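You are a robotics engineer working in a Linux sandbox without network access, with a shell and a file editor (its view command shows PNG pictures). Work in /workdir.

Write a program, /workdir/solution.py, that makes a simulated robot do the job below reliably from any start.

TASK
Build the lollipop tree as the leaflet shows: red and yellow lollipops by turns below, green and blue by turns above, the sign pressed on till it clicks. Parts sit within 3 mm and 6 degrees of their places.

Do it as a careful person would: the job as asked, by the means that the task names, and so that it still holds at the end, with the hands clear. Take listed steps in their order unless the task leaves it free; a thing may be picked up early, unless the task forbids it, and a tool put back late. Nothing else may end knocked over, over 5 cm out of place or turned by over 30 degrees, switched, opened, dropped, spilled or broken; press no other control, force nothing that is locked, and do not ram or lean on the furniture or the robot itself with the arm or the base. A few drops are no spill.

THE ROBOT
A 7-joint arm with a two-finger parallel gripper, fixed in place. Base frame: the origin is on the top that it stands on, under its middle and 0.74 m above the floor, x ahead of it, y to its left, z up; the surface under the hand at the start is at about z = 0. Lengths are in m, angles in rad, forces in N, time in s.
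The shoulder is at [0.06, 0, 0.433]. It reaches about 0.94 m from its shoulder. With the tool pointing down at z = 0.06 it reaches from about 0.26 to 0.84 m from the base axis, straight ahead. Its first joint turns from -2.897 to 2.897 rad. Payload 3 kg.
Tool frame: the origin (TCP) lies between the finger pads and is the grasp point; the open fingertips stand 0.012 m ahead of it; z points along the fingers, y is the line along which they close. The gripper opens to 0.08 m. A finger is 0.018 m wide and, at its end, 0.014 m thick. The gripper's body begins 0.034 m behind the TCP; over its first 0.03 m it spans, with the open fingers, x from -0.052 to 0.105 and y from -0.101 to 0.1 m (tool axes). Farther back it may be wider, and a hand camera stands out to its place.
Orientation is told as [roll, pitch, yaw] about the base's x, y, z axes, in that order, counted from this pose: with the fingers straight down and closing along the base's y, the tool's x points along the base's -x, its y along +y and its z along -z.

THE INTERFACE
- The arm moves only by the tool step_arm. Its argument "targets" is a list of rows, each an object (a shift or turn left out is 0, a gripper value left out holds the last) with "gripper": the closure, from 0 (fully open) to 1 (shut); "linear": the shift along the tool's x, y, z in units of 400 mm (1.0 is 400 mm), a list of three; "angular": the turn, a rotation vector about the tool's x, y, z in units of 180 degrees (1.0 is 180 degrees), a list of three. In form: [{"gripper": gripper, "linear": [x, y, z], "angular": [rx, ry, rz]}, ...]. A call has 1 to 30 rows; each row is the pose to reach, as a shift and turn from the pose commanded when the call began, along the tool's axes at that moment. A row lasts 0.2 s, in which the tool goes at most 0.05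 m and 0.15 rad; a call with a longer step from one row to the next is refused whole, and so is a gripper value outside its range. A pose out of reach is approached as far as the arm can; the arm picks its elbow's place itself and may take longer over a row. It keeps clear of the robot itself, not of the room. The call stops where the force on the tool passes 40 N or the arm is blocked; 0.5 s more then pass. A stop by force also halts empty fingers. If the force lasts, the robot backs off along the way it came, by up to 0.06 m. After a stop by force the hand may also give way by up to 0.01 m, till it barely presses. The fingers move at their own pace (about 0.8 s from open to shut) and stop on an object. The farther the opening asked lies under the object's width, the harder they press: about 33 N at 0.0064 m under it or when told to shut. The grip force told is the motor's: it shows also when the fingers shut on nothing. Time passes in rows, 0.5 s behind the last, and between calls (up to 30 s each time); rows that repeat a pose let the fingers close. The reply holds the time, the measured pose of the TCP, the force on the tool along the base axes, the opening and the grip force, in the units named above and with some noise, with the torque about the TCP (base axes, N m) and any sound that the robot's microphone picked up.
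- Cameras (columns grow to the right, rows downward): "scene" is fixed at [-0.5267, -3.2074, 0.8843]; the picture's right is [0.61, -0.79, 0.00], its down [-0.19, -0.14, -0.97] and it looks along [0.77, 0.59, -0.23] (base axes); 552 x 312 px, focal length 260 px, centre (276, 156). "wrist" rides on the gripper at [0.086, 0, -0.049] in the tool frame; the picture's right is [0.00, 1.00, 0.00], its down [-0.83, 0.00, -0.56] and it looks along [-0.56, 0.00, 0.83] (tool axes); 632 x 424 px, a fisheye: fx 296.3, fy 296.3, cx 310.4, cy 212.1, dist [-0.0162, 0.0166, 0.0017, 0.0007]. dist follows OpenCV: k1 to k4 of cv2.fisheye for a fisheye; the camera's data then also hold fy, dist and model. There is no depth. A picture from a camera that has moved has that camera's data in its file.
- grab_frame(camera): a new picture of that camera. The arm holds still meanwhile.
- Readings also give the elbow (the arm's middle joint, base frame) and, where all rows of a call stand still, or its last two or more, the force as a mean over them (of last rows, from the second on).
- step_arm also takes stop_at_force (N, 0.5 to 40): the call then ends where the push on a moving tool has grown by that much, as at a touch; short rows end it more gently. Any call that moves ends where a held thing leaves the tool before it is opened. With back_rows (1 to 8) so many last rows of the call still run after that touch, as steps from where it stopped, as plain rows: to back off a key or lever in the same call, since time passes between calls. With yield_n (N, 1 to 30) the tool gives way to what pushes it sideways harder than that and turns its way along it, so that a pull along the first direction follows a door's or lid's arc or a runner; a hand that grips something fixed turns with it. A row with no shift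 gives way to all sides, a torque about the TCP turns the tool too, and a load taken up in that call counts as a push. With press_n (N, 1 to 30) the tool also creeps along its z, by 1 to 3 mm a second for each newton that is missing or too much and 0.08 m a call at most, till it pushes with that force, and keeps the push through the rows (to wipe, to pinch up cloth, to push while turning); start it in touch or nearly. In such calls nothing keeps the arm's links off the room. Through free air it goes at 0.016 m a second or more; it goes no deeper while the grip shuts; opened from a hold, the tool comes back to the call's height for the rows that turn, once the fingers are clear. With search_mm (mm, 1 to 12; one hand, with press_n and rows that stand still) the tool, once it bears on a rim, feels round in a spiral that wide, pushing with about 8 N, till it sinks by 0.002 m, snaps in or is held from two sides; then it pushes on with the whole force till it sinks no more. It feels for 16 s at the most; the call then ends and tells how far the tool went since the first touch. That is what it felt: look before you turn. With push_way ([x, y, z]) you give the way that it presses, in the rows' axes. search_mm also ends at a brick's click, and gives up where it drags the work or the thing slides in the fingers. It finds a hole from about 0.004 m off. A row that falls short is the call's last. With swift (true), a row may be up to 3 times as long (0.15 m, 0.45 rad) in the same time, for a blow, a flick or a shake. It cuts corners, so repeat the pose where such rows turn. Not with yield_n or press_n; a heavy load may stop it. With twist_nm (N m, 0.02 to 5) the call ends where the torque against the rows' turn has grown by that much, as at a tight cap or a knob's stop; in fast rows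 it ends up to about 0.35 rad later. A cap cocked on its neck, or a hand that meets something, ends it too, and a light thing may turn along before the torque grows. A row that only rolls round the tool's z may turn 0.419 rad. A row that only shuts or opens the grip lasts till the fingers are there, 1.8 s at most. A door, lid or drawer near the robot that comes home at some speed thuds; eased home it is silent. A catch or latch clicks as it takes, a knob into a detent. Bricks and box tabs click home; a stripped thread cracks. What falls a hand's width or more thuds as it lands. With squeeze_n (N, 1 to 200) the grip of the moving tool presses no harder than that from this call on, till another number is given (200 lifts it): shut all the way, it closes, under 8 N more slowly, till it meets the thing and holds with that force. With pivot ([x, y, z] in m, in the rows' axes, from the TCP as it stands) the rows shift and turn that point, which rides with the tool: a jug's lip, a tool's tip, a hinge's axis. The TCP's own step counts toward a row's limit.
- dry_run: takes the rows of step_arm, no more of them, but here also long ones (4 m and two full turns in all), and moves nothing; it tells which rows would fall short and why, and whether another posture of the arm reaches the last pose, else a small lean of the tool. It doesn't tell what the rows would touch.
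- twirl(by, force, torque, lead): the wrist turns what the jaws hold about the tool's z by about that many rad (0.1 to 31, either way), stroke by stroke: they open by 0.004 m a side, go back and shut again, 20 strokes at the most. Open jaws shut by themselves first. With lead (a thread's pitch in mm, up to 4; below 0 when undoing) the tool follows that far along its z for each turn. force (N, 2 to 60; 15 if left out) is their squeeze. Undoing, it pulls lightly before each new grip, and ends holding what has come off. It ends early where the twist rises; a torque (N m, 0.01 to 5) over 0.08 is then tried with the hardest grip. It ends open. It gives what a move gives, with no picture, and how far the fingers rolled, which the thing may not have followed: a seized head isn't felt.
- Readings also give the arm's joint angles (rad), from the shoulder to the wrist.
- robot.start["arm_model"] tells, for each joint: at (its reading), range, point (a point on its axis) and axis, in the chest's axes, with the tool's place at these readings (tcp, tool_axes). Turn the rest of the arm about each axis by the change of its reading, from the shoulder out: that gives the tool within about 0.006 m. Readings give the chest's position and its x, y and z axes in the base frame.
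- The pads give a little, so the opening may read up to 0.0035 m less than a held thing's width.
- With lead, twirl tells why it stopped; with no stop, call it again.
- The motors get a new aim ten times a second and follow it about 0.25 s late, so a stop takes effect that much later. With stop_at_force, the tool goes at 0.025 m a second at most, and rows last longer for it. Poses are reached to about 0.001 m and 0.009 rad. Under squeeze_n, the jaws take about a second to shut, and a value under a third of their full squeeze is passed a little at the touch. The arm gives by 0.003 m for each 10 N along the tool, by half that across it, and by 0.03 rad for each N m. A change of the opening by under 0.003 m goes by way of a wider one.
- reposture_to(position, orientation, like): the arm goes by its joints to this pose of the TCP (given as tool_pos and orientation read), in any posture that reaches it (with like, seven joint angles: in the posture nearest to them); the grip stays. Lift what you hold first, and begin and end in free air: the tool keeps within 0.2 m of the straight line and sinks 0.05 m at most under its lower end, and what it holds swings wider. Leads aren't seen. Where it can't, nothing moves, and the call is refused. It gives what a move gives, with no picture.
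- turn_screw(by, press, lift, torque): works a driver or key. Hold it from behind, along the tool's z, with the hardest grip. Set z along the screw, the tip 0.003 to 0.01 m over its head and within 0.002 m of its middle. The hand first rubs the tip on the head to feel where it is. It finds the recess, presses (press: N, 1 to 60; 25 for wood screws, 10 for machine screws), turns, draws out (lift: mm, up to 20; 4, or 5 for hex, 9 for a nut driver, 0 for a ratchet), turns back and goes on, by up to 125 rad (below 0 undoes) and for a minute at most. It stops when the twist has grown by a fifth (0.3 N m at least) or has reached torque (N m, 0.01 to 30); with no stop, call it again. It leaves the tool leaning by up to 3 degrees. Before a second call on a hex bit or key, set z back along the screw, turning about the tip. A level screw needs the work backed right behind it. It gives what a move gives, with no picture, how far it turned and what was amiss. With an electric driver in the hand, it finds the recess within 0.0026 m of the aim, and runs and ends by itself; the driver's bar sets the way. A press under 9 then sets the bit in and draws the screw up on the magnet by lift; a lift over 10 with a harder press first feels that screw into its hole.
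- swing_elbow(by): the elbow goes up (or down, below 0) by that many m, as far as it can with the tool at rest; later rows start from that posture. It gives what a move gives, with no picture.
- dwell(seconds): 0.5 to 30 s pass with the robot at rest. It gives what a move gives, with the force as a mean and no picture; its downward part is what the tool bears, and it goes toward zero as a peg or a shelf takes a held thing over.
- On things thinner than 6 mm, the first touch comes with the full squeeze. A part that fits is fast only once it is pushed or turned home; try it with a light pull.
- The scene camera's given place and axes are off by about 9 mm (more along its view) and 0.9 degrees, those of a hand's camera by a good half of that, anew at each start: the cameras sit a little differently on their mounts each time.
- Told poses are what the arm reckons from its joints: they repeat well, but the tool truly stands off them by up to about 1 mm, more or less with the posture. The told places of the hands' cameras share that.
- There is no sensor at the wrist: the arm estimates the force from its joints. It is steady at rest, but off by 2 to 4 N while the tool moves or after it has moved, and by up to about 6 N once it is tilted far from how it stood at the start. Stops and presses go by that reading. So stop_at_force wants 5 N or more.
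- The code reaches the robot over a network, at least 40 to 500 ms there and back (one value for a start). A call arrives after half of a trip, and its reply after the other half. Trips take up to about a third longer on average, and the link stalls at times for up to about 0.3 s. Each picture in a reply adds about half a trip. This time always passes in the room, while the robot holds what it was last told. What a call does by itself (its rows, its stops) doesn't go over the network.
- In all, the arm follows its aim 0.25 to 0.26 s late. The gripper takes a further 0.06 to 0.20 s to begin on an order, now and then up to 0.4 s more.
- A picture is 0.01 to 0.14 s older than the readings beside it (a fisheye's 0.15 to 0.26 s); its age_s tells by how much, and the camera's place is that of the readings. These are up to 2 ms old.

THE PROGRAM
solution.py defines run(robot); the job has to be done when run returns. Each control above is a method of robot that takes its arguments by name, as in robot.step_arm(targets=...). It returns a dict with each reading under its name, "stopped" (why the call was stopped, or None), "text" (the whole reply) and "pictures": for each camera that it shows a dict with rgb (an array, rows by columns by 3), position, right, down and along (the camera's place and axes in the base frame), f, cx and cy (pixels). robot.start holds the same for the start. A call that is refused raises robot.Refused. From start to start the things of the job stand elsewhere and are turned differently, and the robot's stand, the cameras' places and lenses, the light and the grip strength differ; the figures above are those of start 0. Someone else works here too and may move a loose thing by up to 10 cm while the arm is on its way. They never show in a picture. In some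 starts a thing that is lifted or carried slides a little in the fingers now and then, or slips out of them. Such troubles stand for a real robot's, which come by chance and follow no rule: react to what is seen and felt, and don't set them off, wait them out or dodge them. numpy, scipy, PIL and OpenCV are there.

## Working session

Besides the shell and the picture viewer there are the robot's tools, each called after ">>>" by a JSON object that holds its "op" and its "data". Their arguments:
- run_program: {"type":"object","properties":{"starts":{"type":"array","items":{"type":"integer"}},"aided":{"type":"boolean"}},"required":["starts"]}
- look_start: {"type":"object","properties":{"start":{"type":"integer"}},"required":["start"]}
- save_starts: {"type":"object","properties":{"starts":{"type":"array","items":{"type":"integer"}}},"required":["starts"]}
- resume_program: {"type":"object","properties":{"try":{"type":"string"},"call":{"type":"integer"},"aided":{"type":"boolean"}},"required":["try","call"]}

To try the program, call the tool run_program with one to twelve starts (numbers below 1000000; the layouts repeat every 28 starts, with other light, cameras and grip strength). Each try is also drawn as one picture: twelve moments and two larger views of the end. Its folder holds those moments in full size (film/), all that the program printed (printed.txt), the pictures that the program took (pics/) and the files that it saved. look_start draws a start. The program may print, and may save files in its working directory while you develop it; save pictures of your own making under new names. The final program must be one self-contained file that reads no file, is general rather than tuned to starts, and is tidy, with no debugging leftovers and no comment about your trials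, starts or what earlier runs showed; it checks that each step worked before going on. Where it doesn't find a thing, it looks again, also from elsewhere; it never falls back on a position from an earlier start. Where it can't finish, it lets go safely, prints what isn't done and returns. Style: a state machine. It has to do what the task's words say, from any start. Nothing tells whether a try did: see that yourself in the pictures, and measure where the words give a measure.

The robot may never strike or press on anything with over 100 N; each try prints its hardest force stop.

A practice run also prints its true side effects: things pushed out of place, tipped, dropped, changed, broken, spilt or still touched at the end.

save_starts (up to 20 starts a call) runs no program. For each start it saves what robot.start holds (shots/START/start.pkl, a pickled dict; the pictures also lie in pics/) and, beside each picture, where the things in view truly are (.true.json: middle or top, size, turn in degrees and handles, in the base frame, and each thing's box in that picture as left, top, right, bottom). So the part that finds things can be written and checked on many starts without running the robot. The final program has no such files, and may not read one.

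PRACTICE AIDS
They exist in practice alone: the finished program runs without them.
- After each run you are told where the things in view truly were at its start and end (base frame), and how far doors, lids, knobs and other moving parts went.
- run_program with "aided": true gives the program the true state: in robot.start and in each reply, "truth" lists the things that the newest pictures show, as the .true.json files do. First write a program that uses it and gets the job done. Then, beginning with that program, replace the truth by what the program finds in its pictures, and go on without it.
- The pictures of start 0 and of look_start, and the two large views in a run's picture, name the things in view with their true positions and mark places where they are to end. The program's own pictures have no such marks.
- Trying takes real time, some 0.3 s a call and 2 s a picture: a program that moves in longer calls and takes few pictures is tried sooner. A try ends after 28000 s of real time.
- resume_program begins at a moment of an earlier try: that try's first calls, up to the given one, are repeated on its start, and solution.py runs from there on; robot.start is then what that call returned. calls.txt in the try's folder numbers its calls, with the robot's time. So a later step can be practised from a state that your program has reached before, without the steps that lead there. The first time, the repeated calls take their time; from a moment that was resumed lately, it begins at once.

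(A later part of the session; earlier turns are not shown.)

```bash
cd /workdir && cat src/25_shapes.py src/26_kit.py src/27_hand.py src/30_camera.py
```

```text
# ---------------------------------------------------------------- shapes

TABLE_RGB = np.array([150.0, 125.0, 95.0])


def linear(rgb):
    return (np.asarray(rgb, np.float32) / 255) ** 2.2


def tint(light):
    """Colour without brightness, which shadows leave alone."""
    return light / (light.sum(-1, keepdims=True) + 0.01)


class Paint:
    """A colour as it looks once the table has been balanced to TABLE_RGB. Its contrast is the
    change at an edge against the table: three numbers for the light, three for the tint, and
    one for how much a change of any other kind counts."""

    def __init__(self, rgb, hue, saturation, least_value):
        light, table = linear(rgb), linear(TABLE_RGB)
        self.contrast = np.hstack([0.6 * unit(light - table), 0.5 * unit(tint(light) - tint(table)), 0])
        self.hue, self.saturation, self.least_value = hue, saturation, least_value

    def covers(self, hsv):
        low, high = self.hue
        return (((hsv[..., 0] - low) % 360 <= high - low) & (hsv[..., 2] >= self.least_value)
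                & (hsv[..., 1] >= self.saturation[0]) & (hsv[..., 1] <= self.saturation[1]))


PAINTS = {
    'table': Paint(TABLE_RGB, (24, 46), (0.25, 0.5), 50),
    'white': Paint((190, 178, 165), (0, 360), (0.0, 0.25), 120),
    'pale': Paint((190, 178, 165), (0, 360), (0.0, 0.22), 50),
    'teal': Paint((45, 115, 112), (145, 200), (0.2, 1.0), 30),
    'pink': Paint((190, 50, 95), (320, 378), (0.25, 1.0), 60),
    'red': Paint((185, 45, 45), (348, 373), (0.5, 1.0), 60),
    'yellow': Paint((220, 170, 45), (36, 56), (0.6, 1.0), 100),
    'green': Paint((70, 135, 55), (80, 135), (0.35, 1.0), 45),
    'blue': Paint((60, 95, 160), (205, 240), (0.35, 1.0), 50),
}
WHITER = np.array([0.42, 0.53, 0.74, 0, 0, 0, 0.5])
DARKER = np.array([-0.58, -0.58, -0.58, 0, 0, 0, 0])
ANY_CONTRAST = np.array([0, 0, 0, 0, 0, 0, 1.0])


def spokes(axis, count):
    """Evenly spread unit vectors at right angles to the axis."""
    first = unit(np.cross(axis, np.eye(3)[np.argmin(np.abs(axis))]))
    angles = np.arange(count)[:, None] * 2 * np.pi / count
    return np.cos(angles) * first + np.sin(angles) * np.cross(axis, first)


def count_round(radius, spacing):
    return int(np.clip(2 * np.pi * radius / spacing, 8, 160))


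class Drum:
    """A solid cylinder. Its outline is sought by `contrast`; with None it only hides things."""

    trust = 1.0

    def __init__(self, start, end, radius, contrast):
        self.start, self.radius, self.contrast = np.array(start, float), radius, contrast
        self.axis, self.length = unit(end - self.start), norm(end - self.start)

    def outline(self, eye, spacing):
        """Points of the silhouette, with their tangents and outward directions."""
        out = spokes(self.axis, count_round(self.radius, spacing))
        pieces = []
        for height, side in ((0.0, -1), (self.length, 1)):
            rim = self.start + height * self.axis + self.radius * out
            edge = ((eye - rim) @ self.axis * side > 0) != (np.sum((eye - rim) * out, 1) > 0)
            pieces.append((rim[edge], np.cross(self.axis, out[edge]), out[edge] + side * self.axis))
        across = eye - self.start - self.axis * ((eye - self.start) @ self.axis)
        share = self.radius / max(norm(across), 1e-9)
        heights = np.arange(spacing / 2, self.length, spacing)[:, None]
        for side in (-1, 1) if share < 1 else ():
            out = unit(across) * share + side * np.cross(self.axis, unit(across)) * np.sqrt(1 - share ** 2)
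            same = np.ones_like(heights)
            pieces.append((self.start + self.radius * out + heights * self.axis, same * self.axis, same * out))
        return [np.concatenate(column) for column in zip(*pieces)]

    def crossed(self, points, ways, pad):
        """Which rays from the points meet the drum, grown by pad."""
        height, rise = (points - self.start) @ self.axis, ways @ self.axis + 1e-12
        off, drift = points - self.start - height[:, None] * self.axis, ways - rise[:, None] * self.axis
        a, b = np.sum(drift * drift, 1) + 1e-12, np.sum(off * drift, 1)
        square = b * b - a * (np.sum(off * off, 1) - (self.radius + pad) ** 2)
        root = np.sqrt(np.maximum(square, 0))
        ends = np.sort([(-pad - height) / rise, (self.length + pad - height) / rise], 0)
        enter, leave = np.maximum((-b - root) / a, ends[0]), np.minimum((root - b) / a, ends[1])
        return (square > 0) & (leave > np.maximum(enter, 0))

    def bottom(self, pose):
        rise = pose.R[2] @ self.axis
        return pose(self.start)[2] + min(rise * self.length, 0) - self.radius * np.sqrt(max(1 - rise ** 2, 0))

    def beads(self):
        """Spheres (x, y, z, radius) that stand for the drum in clearance checks."""
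        if self.length > 1.5 * self.radius:
            size = min(self.radius, self.length / 2)
            heights = np.linspace(size / 2, self.length - size / 2, int(self.length / size / 1.2) + 1)
            centres, size = self.start + heights[:, None] * self.axis, self.radius
        else:
            size = max(self.length / 2, 0.003)
            radii = np.arange(self.radius - size, 0, -0.016)
            centres = np.vstack([r * spokes(self.axis, count_round(r, 0.008 if r == radii[0] else 0.016))
                                 for r in radii]) + self.start + self.axis * self.length / 2
        return np.column_stack([centres, np.full(len(centres), size)])


class Ball:
    """A nearly round body about the origin. `girth` lists how far it reaches out in directions
    that run evenly from straight down to straight up. Being wrapped, it is not quite true."""

    trust = 0.15

    def __init__(self, girth, contrast):
        self.centre, self.girth, self.contrast = np.zeros(3), np.array(girth), contrast
        self.radius = self.girth[len(girth) // 2]

    def outline(self, eye, spacing):
        way, share = unit(eye), min(self.radius / norm(eye), 1)
        out = spokes(way, count_round(self.radius, spacing))
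        normals = share * way + np.sqrt(1 - share ** 2) * out
        reach = np.interp(np.arcsin(normals[:, 2]), np.linspace(-np.pi / 2, np.pi / 2, len(self.girth)), self.girth)
        return reach[:, None] * normals, np.cross(way, out), out

    def crossed(self, points, ways, pad):
        ahead = np.maximum(np.sum((self.centre - points) * ways, 1), 0)
        return norm(points + ahead[:, None] * ways - self.centre) < self.girth.min() + pad

    def bottom(self, pose):
        return pose.p[2] - self.girth.min()

    def beads(self):
        return np.array([[*self.centre, self.radius]])


class Hole:
    """The dark mouth of a bore, seen only from near its axis."""

    contrast, trust = DARKER, 1.0

    def __init__(self, centre, axis, radius):
        self.centre, self.axis, self.radius = np.array(centre, float), axis, radius

    def outline(self, eye, spacing):
        facing = unit(eye - self.centre) @ self.axis > 0.7
        out = spokes(self.axis, count_round(self.radius, spacing / 2))[:None if facing else 0]
        return self.centre + self.radius * out, np.cross(self.axis, out), out


class Shape:
    """A part's solids and holes in its own frame, whose z runs up along the part. The core points
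    show its paint, over a patch of about the radius `size`. The marks are more paints, each with its
    points, which tell how the part lies. It looks the same again after a turn by `period`. A long
    part has shapes of their own for its head, by which it is held, and for its far end."""

    def __init__(self, name, paint, solids, holes=(), core=(), size=0.0, marks=(), period=0.0):
        self.name, self.paint, self.solids, self.holes = name, paint, solids, list(holes)
        self.core, self.size, self.marks, self.period = np.array(core, float), size, marks, period
        self.head = self.end = self
        self.beads = np.vstack([solid.beads() for solid in solids])
        centres, radii = self.beads[:, :3], self.beads[:, 3:]
        self.box = np.array([[np.min(centres - radii, 0), np.max(centres + radii, 0)]])

    def spins(self):
        """Turns about its axis from which a fit reaches any other."""
        return np.arange(-self.period / 2, self.period / 2 - 0.01, np.pi / 16) if self.period else [0.0]

    def crossed(self, points, ways, pad):
        return np.any([solid.crossed(points, ways, pad) for solid in self.solids], 0)

    def outline(self, eye, spacing):
        """The visible edges from this eye: points, tangents, outward directions, contrasts, trust."""
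        drawn = [item for item in self.solids + self.holes if item.contrast is not None]
        pieces = [item.outline(eye, spacing) for item in drawn]
        points, tangents, outward = (np.concatenate(column) for column in zip(*pieces))
        owner = np.repeat(np.arange(len(drawn)), [len(piece[0]) for piece in pieces])
        contrast = np.array([item.contrast for item in drawn])[owner]
        trust = np.array([item.trust for item in drawn])[owner]
        hole = np.array([isinstance(item, Hole) for item in drawn])[owner]
        ways = unit(eye - points)
        seen = ~self.crossed(points + 0.004 * hole[:, None] * ways, ways, -0.0002)
        for solid in self.solids:
            if solid.contrast is not None:
                alike = (contrast == solid.contrast).all(1) & (owner != drawn.index(solid)) & ~hole
                seen &= ~(alike & solid.crossed(points, -ways, 0.0007))
        return points[seen], tangents[seen], outward[seen], contrast[seen], trust[seen]
# ---------------------------------------------------------------- the kit

POLE_TOP = 0.185
SOCKET_LEAN = np.radians(20)
SOCKET_DEPTH = 0.022
HEAD_GIRTH = np.array([16.0, 16.0, 15.9, 16.2, 16.9, 16.4, 16.1, 16.2, 16.2]) / 1000
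STICK_RADIUS = 0.0023
STICK_REACH = 0.084
SIGN_MIDDLE = 0.050
TEAL = PAINTS['teal'].contrast
TEAL_TINT = TEAL * [0, 0, 0, 2, 2, 2, 0]
PALER = PAINTS['white'].contrast * [0.4, 0.4, 0.4, 2, 2, 2, 0] + 0.5 * ANY_CONTRAST


def ring(radius, z, count=12):
    return radius * spokes(UP, count) + z * UP


def along_axis(low, high, count=8):
    return np.linspace(low, high, count)[:, None] * UP


def tier_shape(name, radius, socket_radius, count):
    solids = [Drum(0.0046 * UP, 0.0052 * UP, radius, WHITER), Drum(0 * UP, 0.004 * UP, 0.013, None),
              Drum(0.005 * UP, 0.034 * UP, 0.0138, WHITER)]
    holes, mouths = [Hole(0.034 * UP, UP, 0.0051)], []
    for k in range(count):
        spoke = upright((0, 0, 0), 2 * np.pi * k / count)
        mouth = spoke @ Pose(turn([0, SOCKET_LEAN, 0]), (socket_radius, 0, 0.0278))
        solids.append(Drum(mouth([0, 0, -0.023]), mouth.p, 0.0063, WHITER))
        holes.append(Hole(mouth([0, 0, -0.0016]), mouth.axis, 0.0027))
        mouths.append(mouth)
    shape = Shape(name, 'white', solids, holes, ring(0.62 * radius, 0.005), radius, period=2 * np.pi / count)
    shape.mouths = mouths
    return shape


def lollipop_shape(paint):
    solids = [Ball(HEAD_GIRTH, PAINTS[paint].contrast), Drum(-0.019 * UP, -0.011 * UP, 0.0105, None),
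              Drum(-0.031 * UP, -0.019 * UP, 0.006, None), Drum(-STICK_REACH * UP, -0.03 * UP, STICK_RADIUS, PALER)]
    core = np.vstack([ring(0.008, 0.002), ring(0.004, -0.006, 4)])
    marks = [(paint, along_axis(-0.029, -0.021, 4)), ('white', along_axis(-0.08, -0.035))]
    shape = Shape(paint + ' lollipop', paint, solids, core=core, size=0.014, marks=marks)
    shape.head = Shape(paint + ' head', paint, solids[:2], core=core)
    shape.end = STICK_END
    return shape


STICK_END = Shape('stick end', None, [Drum(-STICK_REACH * UP, -0.076 * UP, STICK_RADIUS, PALER),
                                      Drum(-0.076 * UP, -0.06 * UP, 0.003, None)], core=along_axis(-0.084, -0.076))
BEHIND_STICK_END = ('pale', ring(0.007, -0.088))
FOOT = Shape('foot', 'teal', [Drum(0.008 * UP, 0.0136 * UP, 0.0723, TEAL_TINT), Drum(0.015 * UP, 0.04 * UP, 0.013, None),
                              Drum(0.04 * UP, POLE_TOP * UP, 0.005, None)], core=ring(0.055, 0.017), size=0.07)
POLE_END = Shape('pole end', None, [Drum(0 * UP, 0.022 * UP, 0.005, ANY_CONTRAST)], core=along_axis(0, 0.022))
LARGE_TIER = tier_shape('large tier', 0.068, 0.0631, 8)
SMALL_TIER = tier_shape('small tier', 0.046, 0.0422, 4)
SPACER = Shape('spacer', 'teal', [Drum(0 * UP, 0.044 * UP, 0.0108, TEAL)], [Hole(0.044 * UP, UP, 0.0058)],
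               along_axis(0.006, 0.038), 0.011, [('teal', along_axis(0.002, 0.042))])
SIGN = Shape('sign', 'pink', [Drum(0 * UP, 0.021 * UP, 0.0093, TEAL),
                              Drum([0, -0.004, SIGN_MIDDLE], np.array([0, 0.004, SIGN_MIDDLE]), 0.028, ANY_CONTRAST)],
             core=SIGN_MIDDLE * UP + 0.02 * spokes(np.array([0.0, 1.0, 0.0]), 12), size=0.02,
             marks=[('teal', along_axis(0.003, 0.018))], period=np.pi)
BLOCK_PIECE = Shape('block', None, [Drum(0 * UP, 0.03 * UP, 0.032, None)])
LOLLIPOPS = {paint: lollipop_shape(paint) for paint in ('red', 'yellow', 'green', 'blue')}


class Part:
    """A shape in a pose. It is astray if it no longer stands as it was laid out."""

    def __init__(self, shape, pose, astray=False):
        self.shape, self.pose, self.astray = shape, pose, astray

    def middle(self):
        return self.pose(self.shape.core.mean(0))

    def bottom(self):
        return min(solid.bottom(self.pose) for solid in self.shape.solids)

    def stands(self):
        return self.pose.axis[2] > 0.75

    def beads(self):
        return np.column_stack([self.pose(self.shape.beads[:, :3]), self.shape.beads[:, 3]])

    def hides(self, points, eye):
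        back = self.pose.inverse()
        return self.shape.crossed(back(points), unit(back(eye) - back(points)), 0.0015)
# ---------------------------------------------------------------- the hand

PALM = 0.034
FULL_GAP = 0.08
BODY_BOXES = np.array([[[-0.025, -0.103, -0.11], [0.025, 0.103, -PALM]],
                       [[-0.054, -0.026, -0.11], [-0.025, 0.026, -0.042]],
                       [[0.025, -0.026, -0.12], [0.112, 0.026, -0.046]]])
PALM_BOX = np.array([[[-0.03, -0.101, -0.1], [0.023, 0.101, -PALM]]])


def finger_boxes(gap):
    """Boxes (low corner, high corner) round the two fingers, in the tool frame."""
    one = np.array([[[-0.009, 0.0, -0.008], [0.009, 0.0145, 0.012]],
                    [[-0.010, 0.003, -0.016], [0.010, 0.021, -0.008]],
                    [[-0.011, 0.006, -PALM], [0.011, 0.0265, -0.016]]]) + [0, gap / 2, 0]
    return np.concatenate([one, np.sort(one * [1, -1, 1], 1)])


def box_gaps(boxes, points):
    """Distances of points (... x 3) from each box; below zero inside."""
    over = np.maximum(boxes[:, 0] - points[..., None, :], points[..., None, :] - boxes[:, 1])
    return norm(np.maximum(over, 0)) + np.minimum(over.max(-1), 0)


def boxes_between(boxes, eye, points, pad):
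    """Which points are hidden from the eye by one of the boxes."""
    way = (points - eye)[..., None, :] + 1e-12
    ends = (boxes[:, 0] - pad - eye) / way, (boxes[:, 1] + pad - eye) / way
    enter, leave = np.minimum(*ends).max(-1), np.maximum(*ends).min(-1)
    return ((enter < leave) & (enter < 1) & (leave > 0)).any(-1)
# ---------------------------------------------------------------- camera

def told_pose(picture):
    u, _, vt = np.linalg.svd(np.array([picture['right'], picture['down'], picture['along']]).T)
    return Pose(u @ vt, picture['position'])


class Rig:
    """What is known about the wrist camera: its told seat on the tool, how far it truly sits
    off that (a twist), and the gains that balance the table to TABLE_RGB."""

    def __init__(self, seat):
        self.seat, self.error, self.gains = seat, np.zeros(6), None


class View:
    """A picture of the wrist camera, taken with the fingers `gap` apart. The load is what they
    hold, as a part in the tool's frame."""

    def __init__(self, picture, rig, gap, load=None):
        self.rgb = np.asarray(picture['rgb'], np.float32)
        self.light = linear(self.rgb)
        self.told, self.rig = told_pose(picture), rig
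        self.focal = np.array([picture['f'], picture.get('fy', picture['f'])])
        self.centre = np.array([picture['cx'], picture['cy']])
        self.dist = np.append(np.array(picture.get('dist', np.zeros(4)))[::-1], 1)
        self.size = np.array(self.rgb.shape[1::-1])
        self.hand = np.concatenate([finger_boxes(gap), PALM_BOX])
        self.load, self.masks = load, {}

    def of_load(self):
        """The same picture in the tool's frame, for measuring the load."""
        view = copy.copy(self)
        view.told, view.load = self.rig.seat, None
        return view

    @property
    def pose(self):
        return self.told.nudged(self.rig.error)

    @property
    def tool(self):
        return self.told @ self.rig.seat.inverse()

    def project(self, points):
        local = self.pose.inverse()(points)
        radius = np.maximum(norm(local[..., :2]), 1e-9)
        theta = np.minimum(np.arctan2(radius, local[..., 2]), 1.6)
        bent = theta * np.polyval(self.dist, theta * theta)
        return local[..., :2] * (bent / radius)[..., None] * self.focal + self.centre

    def sight(self, points):
        """The points' pixels, and which of them lie within the picture, clear of the hand and its load."""
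        pixels = self.project(points).astype(np.float32)
        shown = (np.all((pixels > 3) & (pixels < self.size - 4), -1)
                 & (norm((pixels - self.centre) / self.focal) < 1.03))
        doubtful = shown & (pixels[..., 1] > self.centre[1])
        into_tool = self.tool.inverse()
        shown[doubtful] = ~boxes_between(self.hand, into_tool(self.pose.p), into_tool(points[doubtful]), 0.001)
        if self.load:
            shown[shown] = ~self.load.hides(into_tool(points[shown]), into_tool(self.pose.p))
        return pixels, shown

    def shows(self, points, others=()):
        """Which points are in sight and not hidden by the other parts."""
        shown = self.sight(points)[1]
        for other in others:
            if shown.any():
                shown &= ~other.hides(points, self.pose.p)
        return shown

    def sample(self, image, pixels):
        flat = np.asarray(pixels, np.float32).reshape(-1, 2)
        block = np.resize(flat, (len(flat) // 1024 + 1, 1024, 2))
        values = cv2.remap(image, block, None, cv2.INTER_LINEAR, borderMode=cv2.BORDER_REPLICATE)
        return values.reshape((-1,) + image.shape[2:])[:len(flat)].reshape(pixels.shape[:-1] + image.shape[2:])

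    def mask(self, paint):
        """1 where the picture has this paint, else 0."""
        if self.rig.gains is None:
            return PAINTS[paint].covers(cv2.cvtColor(self.rgb, cv2.COLOR_RGB2HSV)).astype(np.float32)
        if paint not in self.masks:
            balanced = cv2.GaussianBlur(self.rgb, (0, 0), 0.8) * self.rig.gains.astype(np.float32)
            self.masks[paint] = PAINTS[paint].covers(cv2.cvtColor(balanced, cv2.COLOR_RGB2HSV)).astype(np.float32)
        return self.masks[paint]

    def edges(self, pixels, normals, contrast, reach):
        """Offsets along the normals to the nearest fitting edges, and how strong these are."""
        steps = np.arange(-reach - 2, reach + 2.01, 0.5)
        line = pixels[:, None] + steps[:, None] * normals[:, None]
        beside = (normals[:, ::-1] * [1, -1])[:, None]
        profile = sum(self.sample(self.light, line + k * beside) for k in (-1, 0, 1)) / 3
        level = ndimage.uniform_filter1d(profile.mean(2), 17, axis=1, mode='nearest')[..., None] + 0.004
        drop = -ndimage.gaussian_filter1d(np.concatenate([profile, tint(profile)], 2), 1.4, 1, 1, mode='nearest')
        drop = np.concatenate([drop[..., :3] * 232 / level ** 0.55, drop[..., 3:] * 600], 2)
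        strength = np.maximum(np.sum(drop * contrast[:, None, :6], 2), contrast[:, 6:] * norm(drop[..., :3]))
        peak = (strength[:, 1:-1] >= strength[:, :-2]) & (strength[:, 1:-1] >= strength[:, 2:])
        merit = peak * (np.minimum(strength, 40) * np.exp(-0.5 * (steps / reach) ** 2))[:, 1:-1]
        row, best = np.arange(len(pixels)), merit.argmax(1) + 1
        before, at, after = (strength[row, best + k] for k in (-1, 0, 1))
        shift = np.clip(0.25 * (before - after) / np.minimum(before - 2 * at + after, -1e-9), -0.5, 0.5)
        return steps[best] + shift, at * (merit.max(1) > 0)
```

```bash
cd /workdir && cat src/35_fit.py src/40_find.py
```

```text
# ---------------------------------------------------------------- fitting outlines

LEVEL = np.array([0.02, 0.02, 2e-5, 2e-4, 2e-4, 0.3])
STANDING = np.array([0.01, 0.01, 0.0004, 0.01, 0.01, 0.2])
ANYHOW = np.array([0.008, 0.008, 0.008, 0.2, 0.2, 0.2])
ON_POLE = np.array([0.005, 0.005, 0.0004, 0.03, 0.03, 0.1])
IN_HAND = np.array([0.0005, 0.0005, 0.0005, 0.04, 0.04, 0.1])
SLIDES = np.arange(-0.0045, 0.028, 0.0015)
PIVOTS = np.arange(-8, 9) * 0.08
SWINGS = turn([(0.014 * roll, 0.014 * pitch, 0) for roll in range(-20, 21) for pitch in range(-57, 58)])
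MOUNT_SPREAD = np.array([0.006] * 3 + [0.012] * 3)
LEAST_EDGE = 5.0


def match(view, part, reach, others=()):
    """Outline points of the part, their normals in the picture, their trust, how much of the outline
    each stands for, and the offsets and strengths of the edges found near them."""
    eye = view.pose.p
    spacing = 2.5 * norm(eye - part.middle()) / view.focal[0]
    points, tangents, outward, contrast, trust = part.shape.outline(part.pose.inverse()(eye), spacing)
    points = part.pose(points)
    seen = view.shows(points, others)
    points, tangents, outward = points[seen], tangents[seen] @ part.pose.R.T, outward[seen] @ part.pose.R.T
    if not len(points):
        return (points, np.zeros((0, 2))) + (np.zeros(0),) * 4
    pixels = view.project(points)
    along = view.project(points + spacing / 25 * tangents) - pixels
    normals = unit(along)[:, ::-1] * [1, -1]
    normals *= np.sign(np.sum((view.project(points + 1e-4 * outward) - pixels) * normals, 1))[:, None]
    return (points, normals, trust[seen], 10 * norm(along)) + view.edges(pixels, normals, contrast[seen], reach)


def support(part, views, others=(), within=1.2):
    """The share of the part's visible outline that lies on edges, and the length of that outline."""
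    found = [match(view, part, 1.5 * within, others)[3:] for view in views]
    lengths, offsets, strengths = (np.concatenate(column) for column in zip(*found))
    merit = (np.abs(offsets) < within) * np.clip(strengths / LEAST_EDGE - 0.5, 0, 1)
    return merit @ lengths / max(lengths.sum(), 1), lengths.sum()


def fit(parts, views, spread=LEVEL, reaches=(6, 4, 2, 2), others=(), calibrate=False):
    """Moves the parts until their outlines lie on the edges in the views. `spread` tells how far
    each may shift and turn along its own axes. With calibrate, the camera's seat is solved too."""
    rig, count = views[0].rig, len(parts)
    priors = [part.pose for part in parts]
    firmness = np.concatenate([np.tile(spread, count), MOUNT_SPREAD if calibrate else np.full(6, 1e-9)]) ** -2.0
    for reach in reaches:
        rows, offsets, weights = [], [], []
        for k, part in enumerate(parts):
            for view in views:
                points, normals, trust, _, offset, strength = match(view, part, reach, others)
                pixels, eye = view.project(points), view.pose
                slope = np.stack([np.sum((view.project(points + 1e-5 * way) - pixels) * normals, 1) / 1e-5
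                                  for way in np.eye(3)], 1)
                row = np.zeros((len(points), 6 * count + 6))
                for column, frame, sign in ((6 * k, part.pose, 1), (6 * count, eye, -1)):
                    row[:, column:column + 3] = sign * slope @ frame.R
                    row[:, column + 3:column + 6] = sign * np.cross(points - frame.p, slope) @ frame.R
                rows.append(row)
                offsets.append(offset)
                weights.append(trust * np.clip(strength / LEAST_EDGE - 0.7, 0, 2) / 2)
        rows, offsets, weights = np.vstack(rows), np.concatenate(offsets), np.concatenate(weights)
        moves = [prior.inverse() @ part.pose for prior, part in zip(priors, parts)]
        strayed = np.concatenate([np.append(move.p, turn_of(move.R)) for move in moves] + [rig.error * calibrate])
        step = np.zeros(len(firmness))
        for scale in np.geomspace(reach, max(reach / 5, 0.4), 6):
            weighted = rows.T * (weights / (1 + ((offsets - rows @ step) / scale) ** 2) ** 1.5)
            step = np.linalg.solve(weighted @ rows + np.diag(firmness), weighted @ offsets - firmness * strayed)
        for k, part in enumerate(parts):
            part.pose = part.pose.nudged(step[6 * k:6 * k + 6])
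        if calibrate:
            rig.error = rig.error + step[-6:]


def paint_samples(part, views, others=(), mark=None):
    """For each sight of a point of the part's core, or of this mark, whether it shows the right paint."""
    paint, points = mark or (part.shape.paint, part.shape.core)
    points = part.pose(points)
    return np.concatenate([view.sample(view.mask(paint), view.project(points))[view.shows(points, others)]
                           for view in views])


def painted(part, views, others=()):
    samples = paint_samples(part, views, others)
    return samples.sum() / max(len(samples), 1)


def likeness(part, views, others=(), within=1.2):
    """From 0 to 1: how well outline and colour bear out that the part is there. White, which is lost in
    a shadow, does not count, nor do the marks of a standing part, which hides them from above."""
    share, tried = support(part, views, others, within)
    marks = [(part.shape.paint, part.shape.core), *([] if part.stands() else part.shape.marks)]
    samples = [paint_samples(part, views, others, mark) for mark in marks if mark[0] != 'white']
    return share * min(tried / 20, 1) * min([seen.mean() for seen in samples if len(seen)] + [0.4]) / 0.4


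def evidence(part, views, others=(), within=1.2):
    """Ranks poses of one part: the more of its outline is borne out, and the less isn't, the better."""
    return (likeness(part, views, others, within) - 0.35) * support(part, views, others, within)[1]


def best_fit(shape, poses, views, others=(), spread=LEVEL, reaches=(8, 5, 3, 2), within=2.0):
    """The part fitted from the most promising of these poses, and its likeness."""
    parts = [Part(shape, pose) for pose in poses]
    for part in parts:
        fit([part], views, spread, reaches[:2], others)
    best = parts[0] if len(parts) == 1 else max(parts, key=lambda part: evidence(part, views, others, 1.5 * within))
    fit([best], views, spread, reaches[2:], others)
    return best, likeness(best, views, others, within)


def apart(one, other):
    """How far two measures of a part differ at its lower end."""
    end = one.shape.box[0, 0] * UP
    return norm(one.pose(end) - other.pose(end))


def print_stays(before, after, head):
    """Whether the white print on the head of a held lollipop is where it was in the earlier picture."""
    x, y = np.rint(before.of_load().project(head)).astype(int)
    whiteness = [cv2.GaussianBlur(view.rgb.min(2) / (view.rgb.max(2) + 20), (0, 0), 1) for view in (before, after)]
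    then, now = (image - cv2.GaussianBlur(image, (0, 0), 3) for image in whiteness)
    scores = cv2.matchTemplate(now[y - 42:y + 42, x - 36:x + 36], then[y - 32:y + 32, x - 28:x + 28],
                               cv2.TM_CCOEFF_NORMED).max(1)
    return scores.max() > 0.5 and abs(scores.argmax() - 10) <= 2


def has_moved(load, before, after):
    """Whether the load sits otherwise in the fingers than it did in the earlier picture."""
    if load.shape.head is not load.shape:
        return not print_stays(before, after, load.pose.p)
    found, score = best_fit(load.shape, [load.pose], [after.of_load()], spread=IN_HAND)
    return score < 0.6 or apart(found, load) > 0.002


def along_streak(lollipop, view):
    """A held lollipop's pose, swung about its head so that the stick lies on the pale streak in the
    picture and ends with it; and how clearly that streak and its end stand out, from 0 to 1."""
    rgb = cv2.GaussianBlur(view.rgb, (0, 0), 0.7) * view.rig.gains.astype(np.float32)
    paleness = np.clip((rgb.min(2) / (rgb.max(2) + 1) - 0.64) / 0.2, 0, 1)
    eye, ways = view.pose.p, -SWINGS @ lollipop.axis
    shaft = lollipop.p + np.linspace(0.036, STICK_REACH, 14)[:, None, None] * ways
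    bare = unit(shaft - eye) @ unit(lollipop.p - eye) < np.cos(0.18)
    rays = unit(shaft[-1] - eye)
    beside = unit(np.cross(rays, ways))
    onward = np.cross(beside, rays)
    ends = shaft[-1] + onward * STICK_RADIUS * np.abs(np.sum(rays * ways, 1, keepdims=True))
    steps = np.array([0.0004, 0.0008, 0.0014, 0.002, 0.003])[:, None, None] * onward
    on, left, right, within, beyond = (view.sample(paleness, view.project(points)) for points in (
        shaft, shaft - 0.003 * beside, shaft + 0.003 * beside, ends - steps, ends + steps))
    streak = np.sum((on - (left + right) / 2) * bare, 0) / np.maximum(bare.sum(0), 8)
    end = np.mean(within - beyond, 0)
    best = np.argmax(streak + 0.5 * end)
    return Pose(SWINGS[best] @ lollipop.R, lollipop.p), min(streak[best], end[best])


def gauged(load, view, moved):
    """The load as the picture shows it in the fingers, or None if it isn't clearly seen. If it has moved,
    it may have slid down, and turned about the line along which they close."""
    views, shape = [view.of_load()], load.shape
    slides = [load.pose.shifted(-slide * view.tool.R[2] * [1, 0, 1]) for slide in (SLIDES if moved else [0])]
    head, score = best_fit(shape.head, slides, views, spread=IN_HAND * [1, 1, 1, 0.01, 0.01, 0.01])
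    if shape.head is shape:
        hinge = Pose(p=np.clip(head.middle(), -0.007, 0.007))
        poses = [hinge @ Pose(turn([0, pivot, 0])) @ hinge.inverse() @ head.pose for pivot in (PIVOTS if moved else [0])]
        found, score = best_fit(shape, poses, views, spread=IN_HAND)
        return found if score > 0.6 else None
    pose, clearness = along_streak(head.pose, views[0])
    return Part(shape, pose) if score > 0.5 and clearness > 0.4 else None
# ---------------------------------------------------------------- finding things

CELL = 0.004
BOARD_TOP = 0.012
HEAD_IN_BLOCK = 0.089
TABLE_DEPTH = 0.71
FALLEN_HEIGHTS = (0.006, 0.016, 0.028, 0.044, 0.064)
NO_BEADS = np.zeros((0, 4))


def disc_kernel(inner, outer):
    steps = np.arange(-np.ceil(outer / CELL), np.ceil(outer / CELL) + 1) * CELL
    radius = np.hypot(*np.meshgrid(steps, steps))
    kernel = ((radius >= inner) & (radius <= outer)).astype(np.float32)
    return kernel / kernel.sum()


def paint_share(paint, points, views, sightings=None):
    """For each point, the share of the views that see the paint there."""
    sightings = sightings or [view.sight(points) for view in views]
    seen = sum(view.sample(view.mask(paint), pixels) * shown for view, (pixels, shown) in zip(views, sightings))
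    count = sum(shown.astype(np.float32) for _, shown in sightings)
    return seen / np.maximum(count, min(len(views), 2))


class Chart:
    """A plan of the area about a centre, onto which the views are laid at a chosen height."""

    def __init__(self, views, centre, reach, table=None):
        self.views, self.layers = views, {}
        self.grid = np.mgrid[-reach:reach:CELL, -reach:reach:CELL, 0:1][..., 0].transpose(1, 2, 0) + centre * FLAT
        self.on_table = True
        if table:
            self.depth, self.side = np.moveaxis(table.inverse()(self.grid)[..., :2], -1, 0)
            self.on_table = ((cv2.filter2D(self.share('table', 0.0), -1, disc_kernel(0, 0.12)) > 0.12)
                             & (self.depth > -0.01) & (self.depth < TABLE_DEPTH))

    def share(self, paint, z):
        if z not in self.layers:
            self.layers[z] = [view.sight(self.grid + z * UP) for view in self.views]
        return paint_share(paint, self.grid, self.views, self.layers[z])

    def patch(self, paint, z, radius):
        """For each cell, how clearly a round patch of the paint lies about it at this height."""
        share = self.share(paint, z)
        return np.maximum(cv2.filter2D(share, -1, disc_kernel(0, 0.9 * radius))
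                          - cv2.filter2D(share, -1, disc_kernel(radius + 0.006, radius + 0.018)), 0)

    def peaks(self, score, apart, least, most):
        peak = (score >= ndimage.maximum_filter(score, 2 * int(apart / CELL) + 1)) & (score > least) & self.on_table
        return self.grid[peak][np.argsort(-score[peak])[:most]]

    def at(self, layer, points):
        cells = np.rint((points[..., :2] - self.grid[0, 0, :2]) / CELL).astype(int)
        return np.pad(layer, 1)[tuple(np.moveaxis(np.clip(cells + 1, 0, np.add(layer.shape, 1)), -1, 0))]


def standing_places(shape, chart, base=0.0):
    """Places where the part may stand as it was laid out; for a tier, at the height `base`."""
    if shape is FOOT:
        return chart.peaks(chart.patch('teal', 0.015, shape.size), 0.07, 0.3, 3)
    if shape in (LARGE_TIER, SMALL_TIER):
        return chart.peaks(chart.patch('white', base + 0.008, shape.size), 0.04, 0.15, 2) + base * UP
    if shape is SPACER:
        return chart.peaks(chart.patch('teal', BOARD_TOP + 0.024, shape.size), 0.012, 0.1, 6) + BOARD_TOP * UP
    if shape is SIGN:
        sleeve = 0.1 + chart.patch('teal', BOARD_TOP + 0.01, 0.01)
        return chart.peaks(sleeve * chart.patch('pink', BOARD_TOP + SIGN_MIDDLE, shape.size), 0.02, 0.01, 3) + BOARD_TOP * UP
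    return chart.peaks(chart.patch(shape.paint, HEAD_IN_BLOCK, shape.size), 0.014, 0.15, 6) + HEAD_IN_BLOCK * UP


def fallen_places(shape, chart):
    """Places where the middle of the part may be, if it has come down anyhow."""
    scores = np.array([chart.patch(shape.paint, z, shape.size) for z in FALLEN_HEIGHTS])
    places = chart.peaks(scores.max(0), 0.02, 0.12, 8)
    return places + np.take(FALLEN_HEIGHTS, np.argmax([chart.at(score, places) for score in scores], 0))[:, None] * UP


def fallen_poses(shape, middle, views):
    """The poses about this middle that best agree with the part's marks."""
    centred = Pose(p=-shape.core.mean(0))
    if not shape.marks:
        return [upright(middle, yaw) @ centred for yaw in shape.spins()]
    best = []
    for tilt in (0.0, 0.7, 0.95, 1.2, 1.41, 1.65):
        poses = [upright(middle, yaw) @ Pose(turn([tilt, 0, 0])) @ centred for yaw in np.arange(72) * np.pi / 36]
        if Part(shape, poses[0]).bottom() > -0.01:
            shares = np.prod([0.3 + paint_share(paint, np.array([pose(points) for pose in poses]), views).mean(1)
                              for paint, points in shape.marks], 0)
            best += [poses[shares.argmax()]] if tilt else poses[:36:6]
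    return best


def table_gains(views, foot):
    """Colour gains that make the table round the foot look like TABLE_RGB."""
    points = foot.pose(ring(0.1, 0, 72))
    colours = np.vstack([view.sample(view.rgb, view.project(points))[view.shows(points)] for view in views])
    return TABLE_RGB / np.median(colours, 0)


def leaflet_points(across, up):
    """Points of the leaflet's sheet about the middle of its lower edge; across runs -1..1, up 0..1."""
    across, up = np.meshgrid(across, up)
    return np.stack([0.21 * across, 0.11 * up, 0.26 * up], -1).reshape(-1, 3)


def leaflet_beads(chart):
    """Spheres that cover the leaflet on its stand."""
    rows = (-0.08, 0.08, 0.3, 0.5, 0.75)
    across = np.array([-1.25, -1.1, -0.9, -0.7, -0.45, -0.15, 0.15, 0.45, 0.7, 0.9, 1.1, 1.25])
    white = [chart.share('white', 0.26 * up) for up in rows]
    middles = chart.grid[::3, ::3][white[2][::3, ::3] > 0.5]
    best, sheet = 0.0, None
    for yaw in np.arange(0, 2 * np.pi, np.pi / 45) if len(middles) else ():
        frame = upright(-turn(UP * yaw) @ (leaflet_points(0, rows[2])[0] * [1, 1, 0]), yaw)
        score = sum(chart.at(layer, middles[:, None] + frame(leaflet_points(across, up)))
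                    @ np.where((np.abs(across) < 1) & (up > 0), 1.0, -1.5) for layer, up in zip(white, rows))
        if score.max() > best:
            best, sheet = score.max(), frame.shifted(middles[score.argmax()])
    if best < 12:
        return NO_BEADS
    centres = sheet(leaflet_points(np.linspace(-1, 1, 22), np.linspace(0, 1, 15)) + [0, 0.008, -0.004])
    return np.column_stack([centres, np.full(len(centres), 0.026)])


def carton_beads(chart, foot):
    """Spheres that cover what is teal and bulky, other than the foot."""
    bulky = (cv2.filter2D(chart.share('teal', 0.05), -1, disc_kernel(0, 0.04)) > 0.3) & chart.on_table
    places = chart.grid[::4, ::4][bulky[::4, ::4]]
    places = places[norm((places - foot) * FLAT) > 0.12]
    return np.vstack([np.column_stack([places + z * UP, np.full(len(places), 0.025)]) for z in (0.04, 0.08)])


def table_frame(chart, foot):
    """A frame on the table's front edge, next to the foot, with its x pointing across the table."""
    table, best, frame = chart.share('table', 0.0), -np.inf, None
    backs, sides = np.arange(0.06, 0.4, CELL), np.linspace(-0.55, 0.55, 45)
    for yaw in np.arange(0, 2 * np.pi, np.pi / 180):
        lines = foot * FLAT - backs[:, None, None] * heading(yaw) + sides[:, None] * heading(yaw + np.pi / 2)
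        profile = chart.at(table, lines).mean(1)
        drops = profile[:-4] - profile[4:]
        if drops.max() > best:
            best, frame = drops.max(), upright(foot * FLAT - backs[drops.argmax() + 2] * heading(yaw), yaw)
    return frame


def free_spots(chart, beads):
    """Places on the table with nothing near them, the most open ones first."""
    bare = cv2.filter2D(chart.share('table', 0.0), -1, disc_kernel(0, 0.11))
    bare = (bare * (chart.depth > 0.12) * (chart.depth < TABLE_DEPTH - 0.2) * (np.abs(chart.side) < 0.4))[::8, ::8]
    places, bare = chart.grid[::8, ::8][bare > 0.7], bare[bare > 0.7]
    room = np.min(norm((places[:, None] - beads[:, :3]) * FLAT) - beads[:, 3], 1)
    merit = np.minimum(room, 0.13) + 0.3 * bare - 0.3 * np.maximum(np.abs(norm(places) - 0.55) - 0.08, 0)
    return places[np.argsort(-merit)[:8]]
```

```bash
cd /workdir && cat src/45_tree.py src/50_arm.py src/55_plan.py
```

```text
# ---------------------------------------------------------------- the tree

SEATS = {LARGE_TIER: 0.040, SPACER: 0.074, SMALL_TIER: 0.118, SIGN: 0.169}
TIER_PAINTS = {LARGE_TIER: ('red', 'yellow'), SMALL_TIER: ('green', 'blue')}


class Tree:
    """The foot, the parts on its pole from the bottom up, and the paint in each filled socket.
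    A socket is a tier's shape and an index."""

    def __init__(self, foot):
        self.stack, self.filled = [foot], {}

    def part(self, shape):
        return next(part for part in self.stack if part.shape is shape)

    @property
    def guide(self):
        """The uppermost wide part, by which the pole is located."""
        return [part for part in self.stack if part.shape not in (SPACER, SIGN)][-1]

    def unstacked(self):
        return list(SEATS)[len(self.stack) - 1:]

    def seat(self, shape, yaw=0.0):
        return upright(self.guide.pose.p * FLAT + SEATS.get(shape, 0.0) * UP, yaw)

    def lollipop_seat(self, tier, index, level=False):
        pose = self.part(tier).pose
        pose = upright(pose.p * FLAT + SEATS[tier] * UP, pose.yaw) if level else pose
        return pose @ tier.mouths[index] @ Pose(p=(0, 0, STICK_REACH - SOCKET_DEPTH))

    def lollipop(self, socket, paint):
        return Part(LOLLIPOPS[paint], self.lollipop_seat(*socket))

    def parts(self, but=None):
        lollipops = [self.lollipop(*entry) for entry in self.filled.items()]
        return [part for part in self.stack if part is not but] + lollipops

    def bearing_from_sign(self, socket):
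        return bearing(self.lollipop_seat(*socket, level=True).axis) - self.part(SIGN).pose.yaw

    def paint_for(self, socket):
        """By turns, and as the leaflet shows from above: reds and greens in line with the sign."""
        tier, index = socket
        first, second = TIER_PAINTS[tier]
        for (other_tier, other), paint in self.filled.items():
            if other_tier is tier:
                return first if (paint == first) == ((index - other) % 2 == 0) else second
        return first if abs(wrap(self.bearing_from_sign(socket), 2 * tier.period)) < tier.period / 2 else second

    def twist(self, socket):
        """How far the socket's tier, which turns freely, has to be turned to stand as in the leaflet."""
        tier = socket[0]
        due = TIER_PAINTS[tier].index(self.paint_for(socket)) * tier.period
        return wrap(due - self.bearing_from_sign(socket), 2 * tier.period)

    def wanted(self):
        """What may go on next, in the leaflet's order: shapes, each with its socket if it has one.
        Sockets on the robot's side, which leave the arm the least choice, come first."""
        for shape in self.unstacked():
            return [(shape, None)]
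        for tier in TIER_PAINTS:
            sockets = [(tier, index) for index in range(len(tier.mouths)) if (tier, index) not in self.filled]
            if sockets:
                sockets.sort(key=lambda socket: norm(self.lollipop_seat(*socket).p))
                return [(LOLLIPOPS[self.paint_for(socket)], socket) for socket in sockets]
        return []

    def lacking(self):
        """How many parts of each shape are not on the tree yet."""
        counts = {shape: 1 for shape in self.unstacked()}
        for tier, paints in TIER_PAINTS.items():
            for paint in paints:
                counts[LOLLIPOPS[paint]] = len(tier.mouths) // 2 - list(self.filled.values()).count(paint)
        return {shape: count for shape, count in counts.items() if count > 0}

    def measure(self, shape, yaw, views, others):
        """The part of this shape as the views show it at its seat, and its likeness."""
        spread = ON_POLE if shape in TIER_PAINTS else LEVEL
        found, score = best_fit(shape, [self.seat(shape, yaw)], views, others, spread)
        if score < 0.8 and shape.period:
            spun = best_fit(shape, [self.seat(shape, yaw + spin) for spin in shape.spins()], views, others, spread)
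            found, score = max((found, score), spun, key=lambda entry: entry[1])
        return found, score

    def shift_to(self, part, pose):
        """Gives one of its parts a new pose and takes the rest along."""
        shift = (pose.p - part.pose.p) * FLAT
        for other in self.stack:
            other.pose = other.pose.shifted(shift)
        part.pose = pose

    def track(self, part, views):
        """Measures one of its parts anew. Tells whether it is as expected, or None if it is hidden."""
        others = self.parts(but=part)
        if len(paint_samples(part, views, others)) < 2 or support(part, views, others)[1] < 40:
            return None
        found, score = self.measure(part.shape, part.pose.yaw, views, others)
        if score < 0.5:
            return False
        self.shift_to(part, found.pose)
        heads = [other for other in self.parts() if other.shape.paint in TIER_PAINTS.get(part.shape, ())]
        samples = [sample for head in heads for sample in paint_samples(head, views, self.stack)]
        return len(samples) < 12 or bool(np.mean(samples) > 0.3)

    def take_on(self, shape, yaw, views):
        """Adds the shape to the stack if the views show it at its seat, and tells so."""
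        found, score = self.measure(shape, yaw, views, self.stack[1:])
        if score < 0.5 or norm(found.pose.p - self.seat(shape).p) > 0.005:
            return False
        self.stack.append(Part(shape, self.seat(shape, found.pose.yaw)))
        return True

    def fill(self, socket, paint, views):
        """Notes the lollipop in the socket if the views show it there, and tells so."""
        if painted(self.lollipop(socket, paint), views, self.stack) > 0.45:
            self.filled[socket] = paint
        return self.filled.get(socket) == paint

    def locate(self, chart, clicked):
        """Finds the tree on the chart and reads anew what is on it; tells whether it was found."""
        views = chart.views
        for shape in self.unstacked()[:1]:
            if shape is not SIGN or clicked:
                self.take_on(shape, 0.0, views)
        guide = self.guide
        places = [guide.pose.p, *standing_places(guide.shape, chart, SEATS.get(guide.shape, 0.0))]
        poses = [upright(place, guide.pose.yaw + spin) for place in places for spin in guide.shape.spins()]
        found, score = best_fit(guide.shape, poses, views)
        if score < 0.4:
            return False
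        self.shift_to(guide, found.pose)
        self.filled = {}
        for part in self.stack[:0:-1]:
            if part.shape.period:
                others = self.parts(but=part)
                part.pose = self.seat(part.shape, self.measure(part.shape, part.pose.yaw, views, others)[0].pose.yaw)
            for paint in TIER_PAINTS.get(part.shape, ()):
                for index in range(len(part.shape.mouths)):
                    self.fill((part.shape, index), paint, views)
        return True
# ---------------------------------------------------------------- the arm

ROW_TURN = 0.12
MOST_ROWS = 30
LONGEST_HOP = np.array([1.1, 0.9, 1.1, 1.1, 1.5, 1.5, 2.6])


class Arm:
    """Moves the tool, works the gripper and takes pictures. Its load is the part that it holds,
    in the tool's frame."""

    def __init__(self, robot):
        self.robot, self.kinematics = robot, Kinematics(robot.start)
        self.offset, self.heard, self.load, self.seats = np.zeros(3), '', None, []
        self.note(robot.start)
        self.rig = Rig(self.told.inverse() @ told_pose(robot.start['pictures']['wrist']))

    def note(self, reply):
        self.told = Pose(Rotation.from_euler('xyz', reply['orientation']).as_matrix() @ TOOL_DOWN, reply['tool_pos'])
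        self.posture, self.gap = np.array(reply['joint angles']), reply['finger_gap']
        self.stopped = reply['stopped']
        self.heard += f" {reply.get('heard') or ''}".rstrip()

    @property
    def pose(self):
        """The tool's pose, in the frame in which the camera measures."""
        return self.told.shifted(self.offset)

    def call(self, control, **arguments):
        try:
            self.note(control(**arguments))
        except self.robot.Refused as refusal:
            self.stopped = str(refusal)
        return not self.stopped

    def near(self, pose):
        distance, angle = self.pose.gap_to(pose)
        return distance < 0.004 and angle < 0.04

    def move(self, *poses, step=0.04, rest=0, **options):
        """Goes along straight lines through the poses; tells whether the last was reached."""
        path = [self.pose]
        for pose in poses:
            start, (distance, angle) = path[-1], path[-1].gap_to(pose)
            count = max(1, int(np.ceil(max(distance / step, angle / ROW_TURN))))
            path += [start.towards(pose, k / count) for k in range(1, count + 1)]
        path = path[1:] + path[-1:] * rest
        for first in range(0, len(path), MOST_ROWS):
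            chunk, back = path[first:first + MOST_ROWS], self.pose.inverse()
            rows = [{'linear': (move.p / 0.4).tolist(), 'angular': (turn_of(move.R) / np.pi).tolist()}
                    for move in (back @ pose for pose in chunk)]
            if not (self.call(self.robot.step_arm, targets=rows, **options) and self.near(chunk[-1])):
                return False
        return True

    def travel(self, postures):
        """Goes by the joints through the postures, in hops so short that they are taken as planned."""
        for start, end in zip(postures, postures[1:]):
            hops = int(np.ceil(np.max((np.abs(end - start) - 0.005) / LONGEST_HOP)))
            for posture in np.linspace(start, end, hops + 1)[1:]:
                pose = self.kinematics.poses(posture)[0]
                orientation = Rotation.from_matrix(pose.R @ TOOL_DOWN.T).as_euler('xyz')
                if not self.call(self.robot.reposture_to, position=pose.p.tolist(), orientation=orientation.tolist(),
                                 like=posture.tolist()):
                    return False
        return True

    def set_gap(self, gap):
        """Opens or shuts the fingers; tells whether they got there."""
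        self.call(self.robot.step_arm, targets=[{'gripper': float(np.clip(1 - gap / FULL_GAP, 0, 1))}])
        return abs(self.gap - gap) < 0.003

    def heard_click(self):
        """Whether a catch has been heard to take, and not to give way since."""
        return max(self.heard.rfind('snap'), self.heard.rfind('click')) > self.heard.rfind('pop')

    def look(self, learn_seat=False):
        view = View(self.robot.grab_frame(camera='wrist')['pictures']['wrist'], self.rig, self.gap, self.load)
        if learn_seat:
            self.seats.append(self.told.inverse() @ view.told)
            self.rig.seat = Pose(Rotation.from_matrix([seat.R for seat in self.seats]).mean().as_matrix(),
                                 np.mean([seat.p for seat in self.seats], 0))
        self.offset = np.clip(view.tool.p - self.told.p, -0.0015, 0.0015)
        return view
# ---------------------------------------------------------------- room to move

SHOULDER = np.array([0.06, 0.0, 0.433])
FINGER_ROOM, BODY_ROOM, TRAVEL_ROOM = 0.006, 0.02, 0.03
LEAST_ROOM = 0.25
FOREARM_TWISTS = (0.0, 1.9, -1.9)


def box_beads(low, high, radius):
    """Spheres that fill a box."""
    steps = [np.linspace(a + radius, b - radius, int((b - a) / radius)) for a, b in zip(low, high)]
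    centres = np.stack(np.meshgrid(*steps), -1).reshape(-1, 3)
    return np.column_stack([centres, np.full(len(centres), radius)])


ROBOT_BEADS = np.vstack([box_beads((0.08, -0.13, 0.055), (0.145, 0.22, 0.1), 0.015),
                         box_beads((-0.1, -0.14, 0.03), (0.11, 0.23, 0.11), 0.03),
                         [[0.06, 0, z, 0.068] for z in np.arange(0.12, 0.46, 0.03)]])


def box_room(poses, boxes, comfort, beads, pads=0.0):
    """For each pose, the free space round the boxes, less its pad, as a share of what is comfortable."""
    low, high, rooms = boxes[:, 0].min(0), boxes[:, 1].max(0), []
    for pose, pad in zip(poses, np.broadcast_to(pads, len(poses))):
        lowest = pose.p[2] + (boxes * pose.R[2]).min(1).sum(1)
        local = pose.inverse()(beads[:, :3])
        close = np.all(np.maximum(low - local, local - high) - beads[:, 3:] < pad + np.max(comfort), 1)
        gaps = np.vstack([box_gaps(boxes, local[close]) - beads[close, 3:], lowest])
        rooms.append(min(np.min((gaps - pad) / comfort), 1))
    return np.array(rooms)


def hand_room(poses, gap, beads, pads=0.0):
    fingers = finger_boxes(gap)
    comfort = np.repeat([FINGER_ROOM, BODY_ROOM], [len(fingers), len(BODY_BOXES)])
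    return box_room(poses, np.concatenate([fingers, BODY_BOXES]), comfort, beads, pads)


def link_room(kinematics, postures, beads):
    """Like hand_room, for the wrist, the forearm and the elbow."""
    R, _, points, _ = kinematics.forward(postures)
    flange, elbow, wrist = points[:, 6], points[:, 3], points[:, 4]
    centres = np.stack([flange - depth * R[:, :, 2] for depth in (0.03, 0.09, 0.14)]
                       + [wrist + share * (elbow - wrist) for share in (0, 0.2, 0.4, 1)], 1)
    beads = beads[beads[:, 2] + beads[:, 3] > centres[..., 2].min() - 0.13]
    gaps = np.min(norm(centres[:, :, None] - beads[:, :3]) - beads[:, 3], 2, initial=1)
    return (np.minimum(gaps, centres[..., 2]).min(1) - 0.06) / BODY_ROOM


def outwards(point):
    return (point - SHOULDER) * FLAT


def lifted(kinematics, posture, height):
    """A posture near this one with the tool at least that high, drawn to where the arm is at ease."""
    pose = kinematics.poses(posture)[0]
    rise, out = height - pose.p[2], outwards(pose.p)
    if rise < 0.01:
        return posture
    drawn = np.clip(np.clip(norm(out), 0.35, 0.72) - norm(out), -rise / 2, rise / 2)
    return kinematics.inverse([pose.shifted(rise * UP + drawn * unit(out))], [posture], firmness=0.04, rounds=10)[0][0]


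def room_at(poses, gap, load, beads, pads):
    """Like hand_room, for the hand with its load if it has one."""
    rooms = hand_room(poses, gap, beads, pads)
    if not load:
        return rooms
    return np.minimum(rooms, box_room([pose @ load.pose for pose in poses], load.shape.box, BODY_ROOM, beads, pads))


def travel_room(kinematics, stations, gap, load, beads):
    """The least room on a way that runs evenly through these postures. Away from its ends it has to
    keep wider of things."""
    postures = np.vstack([np.linspace(a, b, int(np.abs(b - a).max() / 0.04) + 2) for a, b in zip(stations, stations[1:])])
    poses = kinematics.poses(postures)
    gone = np.append(0, np.cumsum([norm(b.p - a.p) for a, b in zip(poses, poses[1:])]))
    pads = np.clip(0.2 * (np.minimum(gone, gone[-1] - gone) - 0.03), 0, TRAVEL_ROOM)
    rooms = np.minimum(room_at(poses, gap, load, beads, pads), link_room(kinematics, postures, beads) - pads / BODY_ROOM)
    return rooms.min() + 1 - min(rooms[0], rooms[-1])


def travel_ways(kinematics, start, goal, least_height):
    """Ever higher ways from one posture to another: first direct ones, then by way of an upraised arm."""
    heights = np.arange(least_height, 0.5, 0.06)
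    for upraised in (False, True):
        for height in heights:
            ends = [lifted(kinematics, posture, height) for posture in (start, goal)]
            middle = sum(pose.p for pose in kinematics.poses(ends))
            between = [np.array([bearing(middle), -0.1, 0, 1.9, 0, 1.0, (start[6] + goal[6]) / 2])] * upraised
            yield [start, ends[0], *between, ends[1], goal]


def travel_plan(kinematics, start, goal, least_height, gap, load, beads):
    """Postures that lead from start to goal, no higher than they have to; None if there is no room."""
    best, most = None, -0.7
    for plan in travel_ways(kinematics, start, goal, least_height):
        room = travel_room(kinematics, plan, gap, load, beads)
        if room > most + 0.15:
            best, most = plan, room
        if most > 0.7:
            break
    return best


# ---------------------------------------------------------------- routes

class Route:
    """A round for the tool: from hover by way of near to a contact, then by way of off back to hover."""

    def __init__(self, hover, near, contact, off, choice, cost):
        self.hover, self.near, self.contact, self.off = hover, near, contact, off
        self.choice, self.cost, self.posture = choice, cost, None

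    def resembles(self, other):
        distance, angle = self.contact.gap_to(other.contact)
        return distance < 0.02 and angle < 0.45

    def poses(self):
        corners = [self.hover, self.near, self.contact, self.off, self.hover]
        return [a.towards(b, share) for a, b in zip(corners, corners[1:])
                for share in np.linspace(0, 1, int(a.gap_to(b)[0] / 0.015) + 2)[1:]]


def tightness(room):
    return 2 * (1 - room) ** 2


def trace(kinematics, routes, twist, beads):
    """The routes that the arm can follow with its forearm twisted so: their indices, the strain on
    the way and the posture at the hover."""
    legs = [(route.contact, route.off, route.near, route.near.towards(route.hover, 0.5), route.hover)
            for route in routes]
    alive, strain = np.arange(len(routes)), np.zeros(len(routes))
    postures = kinematics.natural([route.contact for route in routes], twist)
    for stage in range(5):
        if not len(alive):
            break
        solved, reached = kinematics.inverse([legs[k][stage] for k in alive], postures)
        reached &= (link_room(kinematics, solved, beads) > LEAST_ROOM)
        reached &= (stage == 0) | (np.abs(solved - postures).max(1) < 1.2)
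        alive, postures, strain = alive[reached], solved[reached], np.maximum(strain, kinematics.strain(solved))[reached]
    return zip(alive, strain, postures)


def best_route(kinematics, routes, gap, beads):
    """The cheapest of the routes that the arm can follow with room to spare, or None."""
    rooms = hand_room([route.contact for route in routes], gap, beads)
    routes, rooms = [route for route, room in zip(routes, rooms) if room > LEAST_ROOM], rooms[rooms > LEAST_ROOM]
    best, least = None, np.inf
    for twist in FOREARM_TWISTS:
        if least < 1 or not routes:
            break
        traced = [(routes[k].cost + strain, k, posture) for k, strain, posture in trace(kinematics, routes, twist, beads)]
        for cost, k, posture in sorted(traced, key=lambda entry: entry[0] + tightness(rooms[entry[1]])):
            if cost + tightness(rooms[k]) > least - 0.05:
                break
            room = hand_room(routes[k].poses(), gap, beads).min()
            if room > LEAST_ROOM and cost + tightness(room) < least:
                best, least = routes[k], cost + tightness(room)
                best.posture = posture
    if best:
        best.cost = least
    return best
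```

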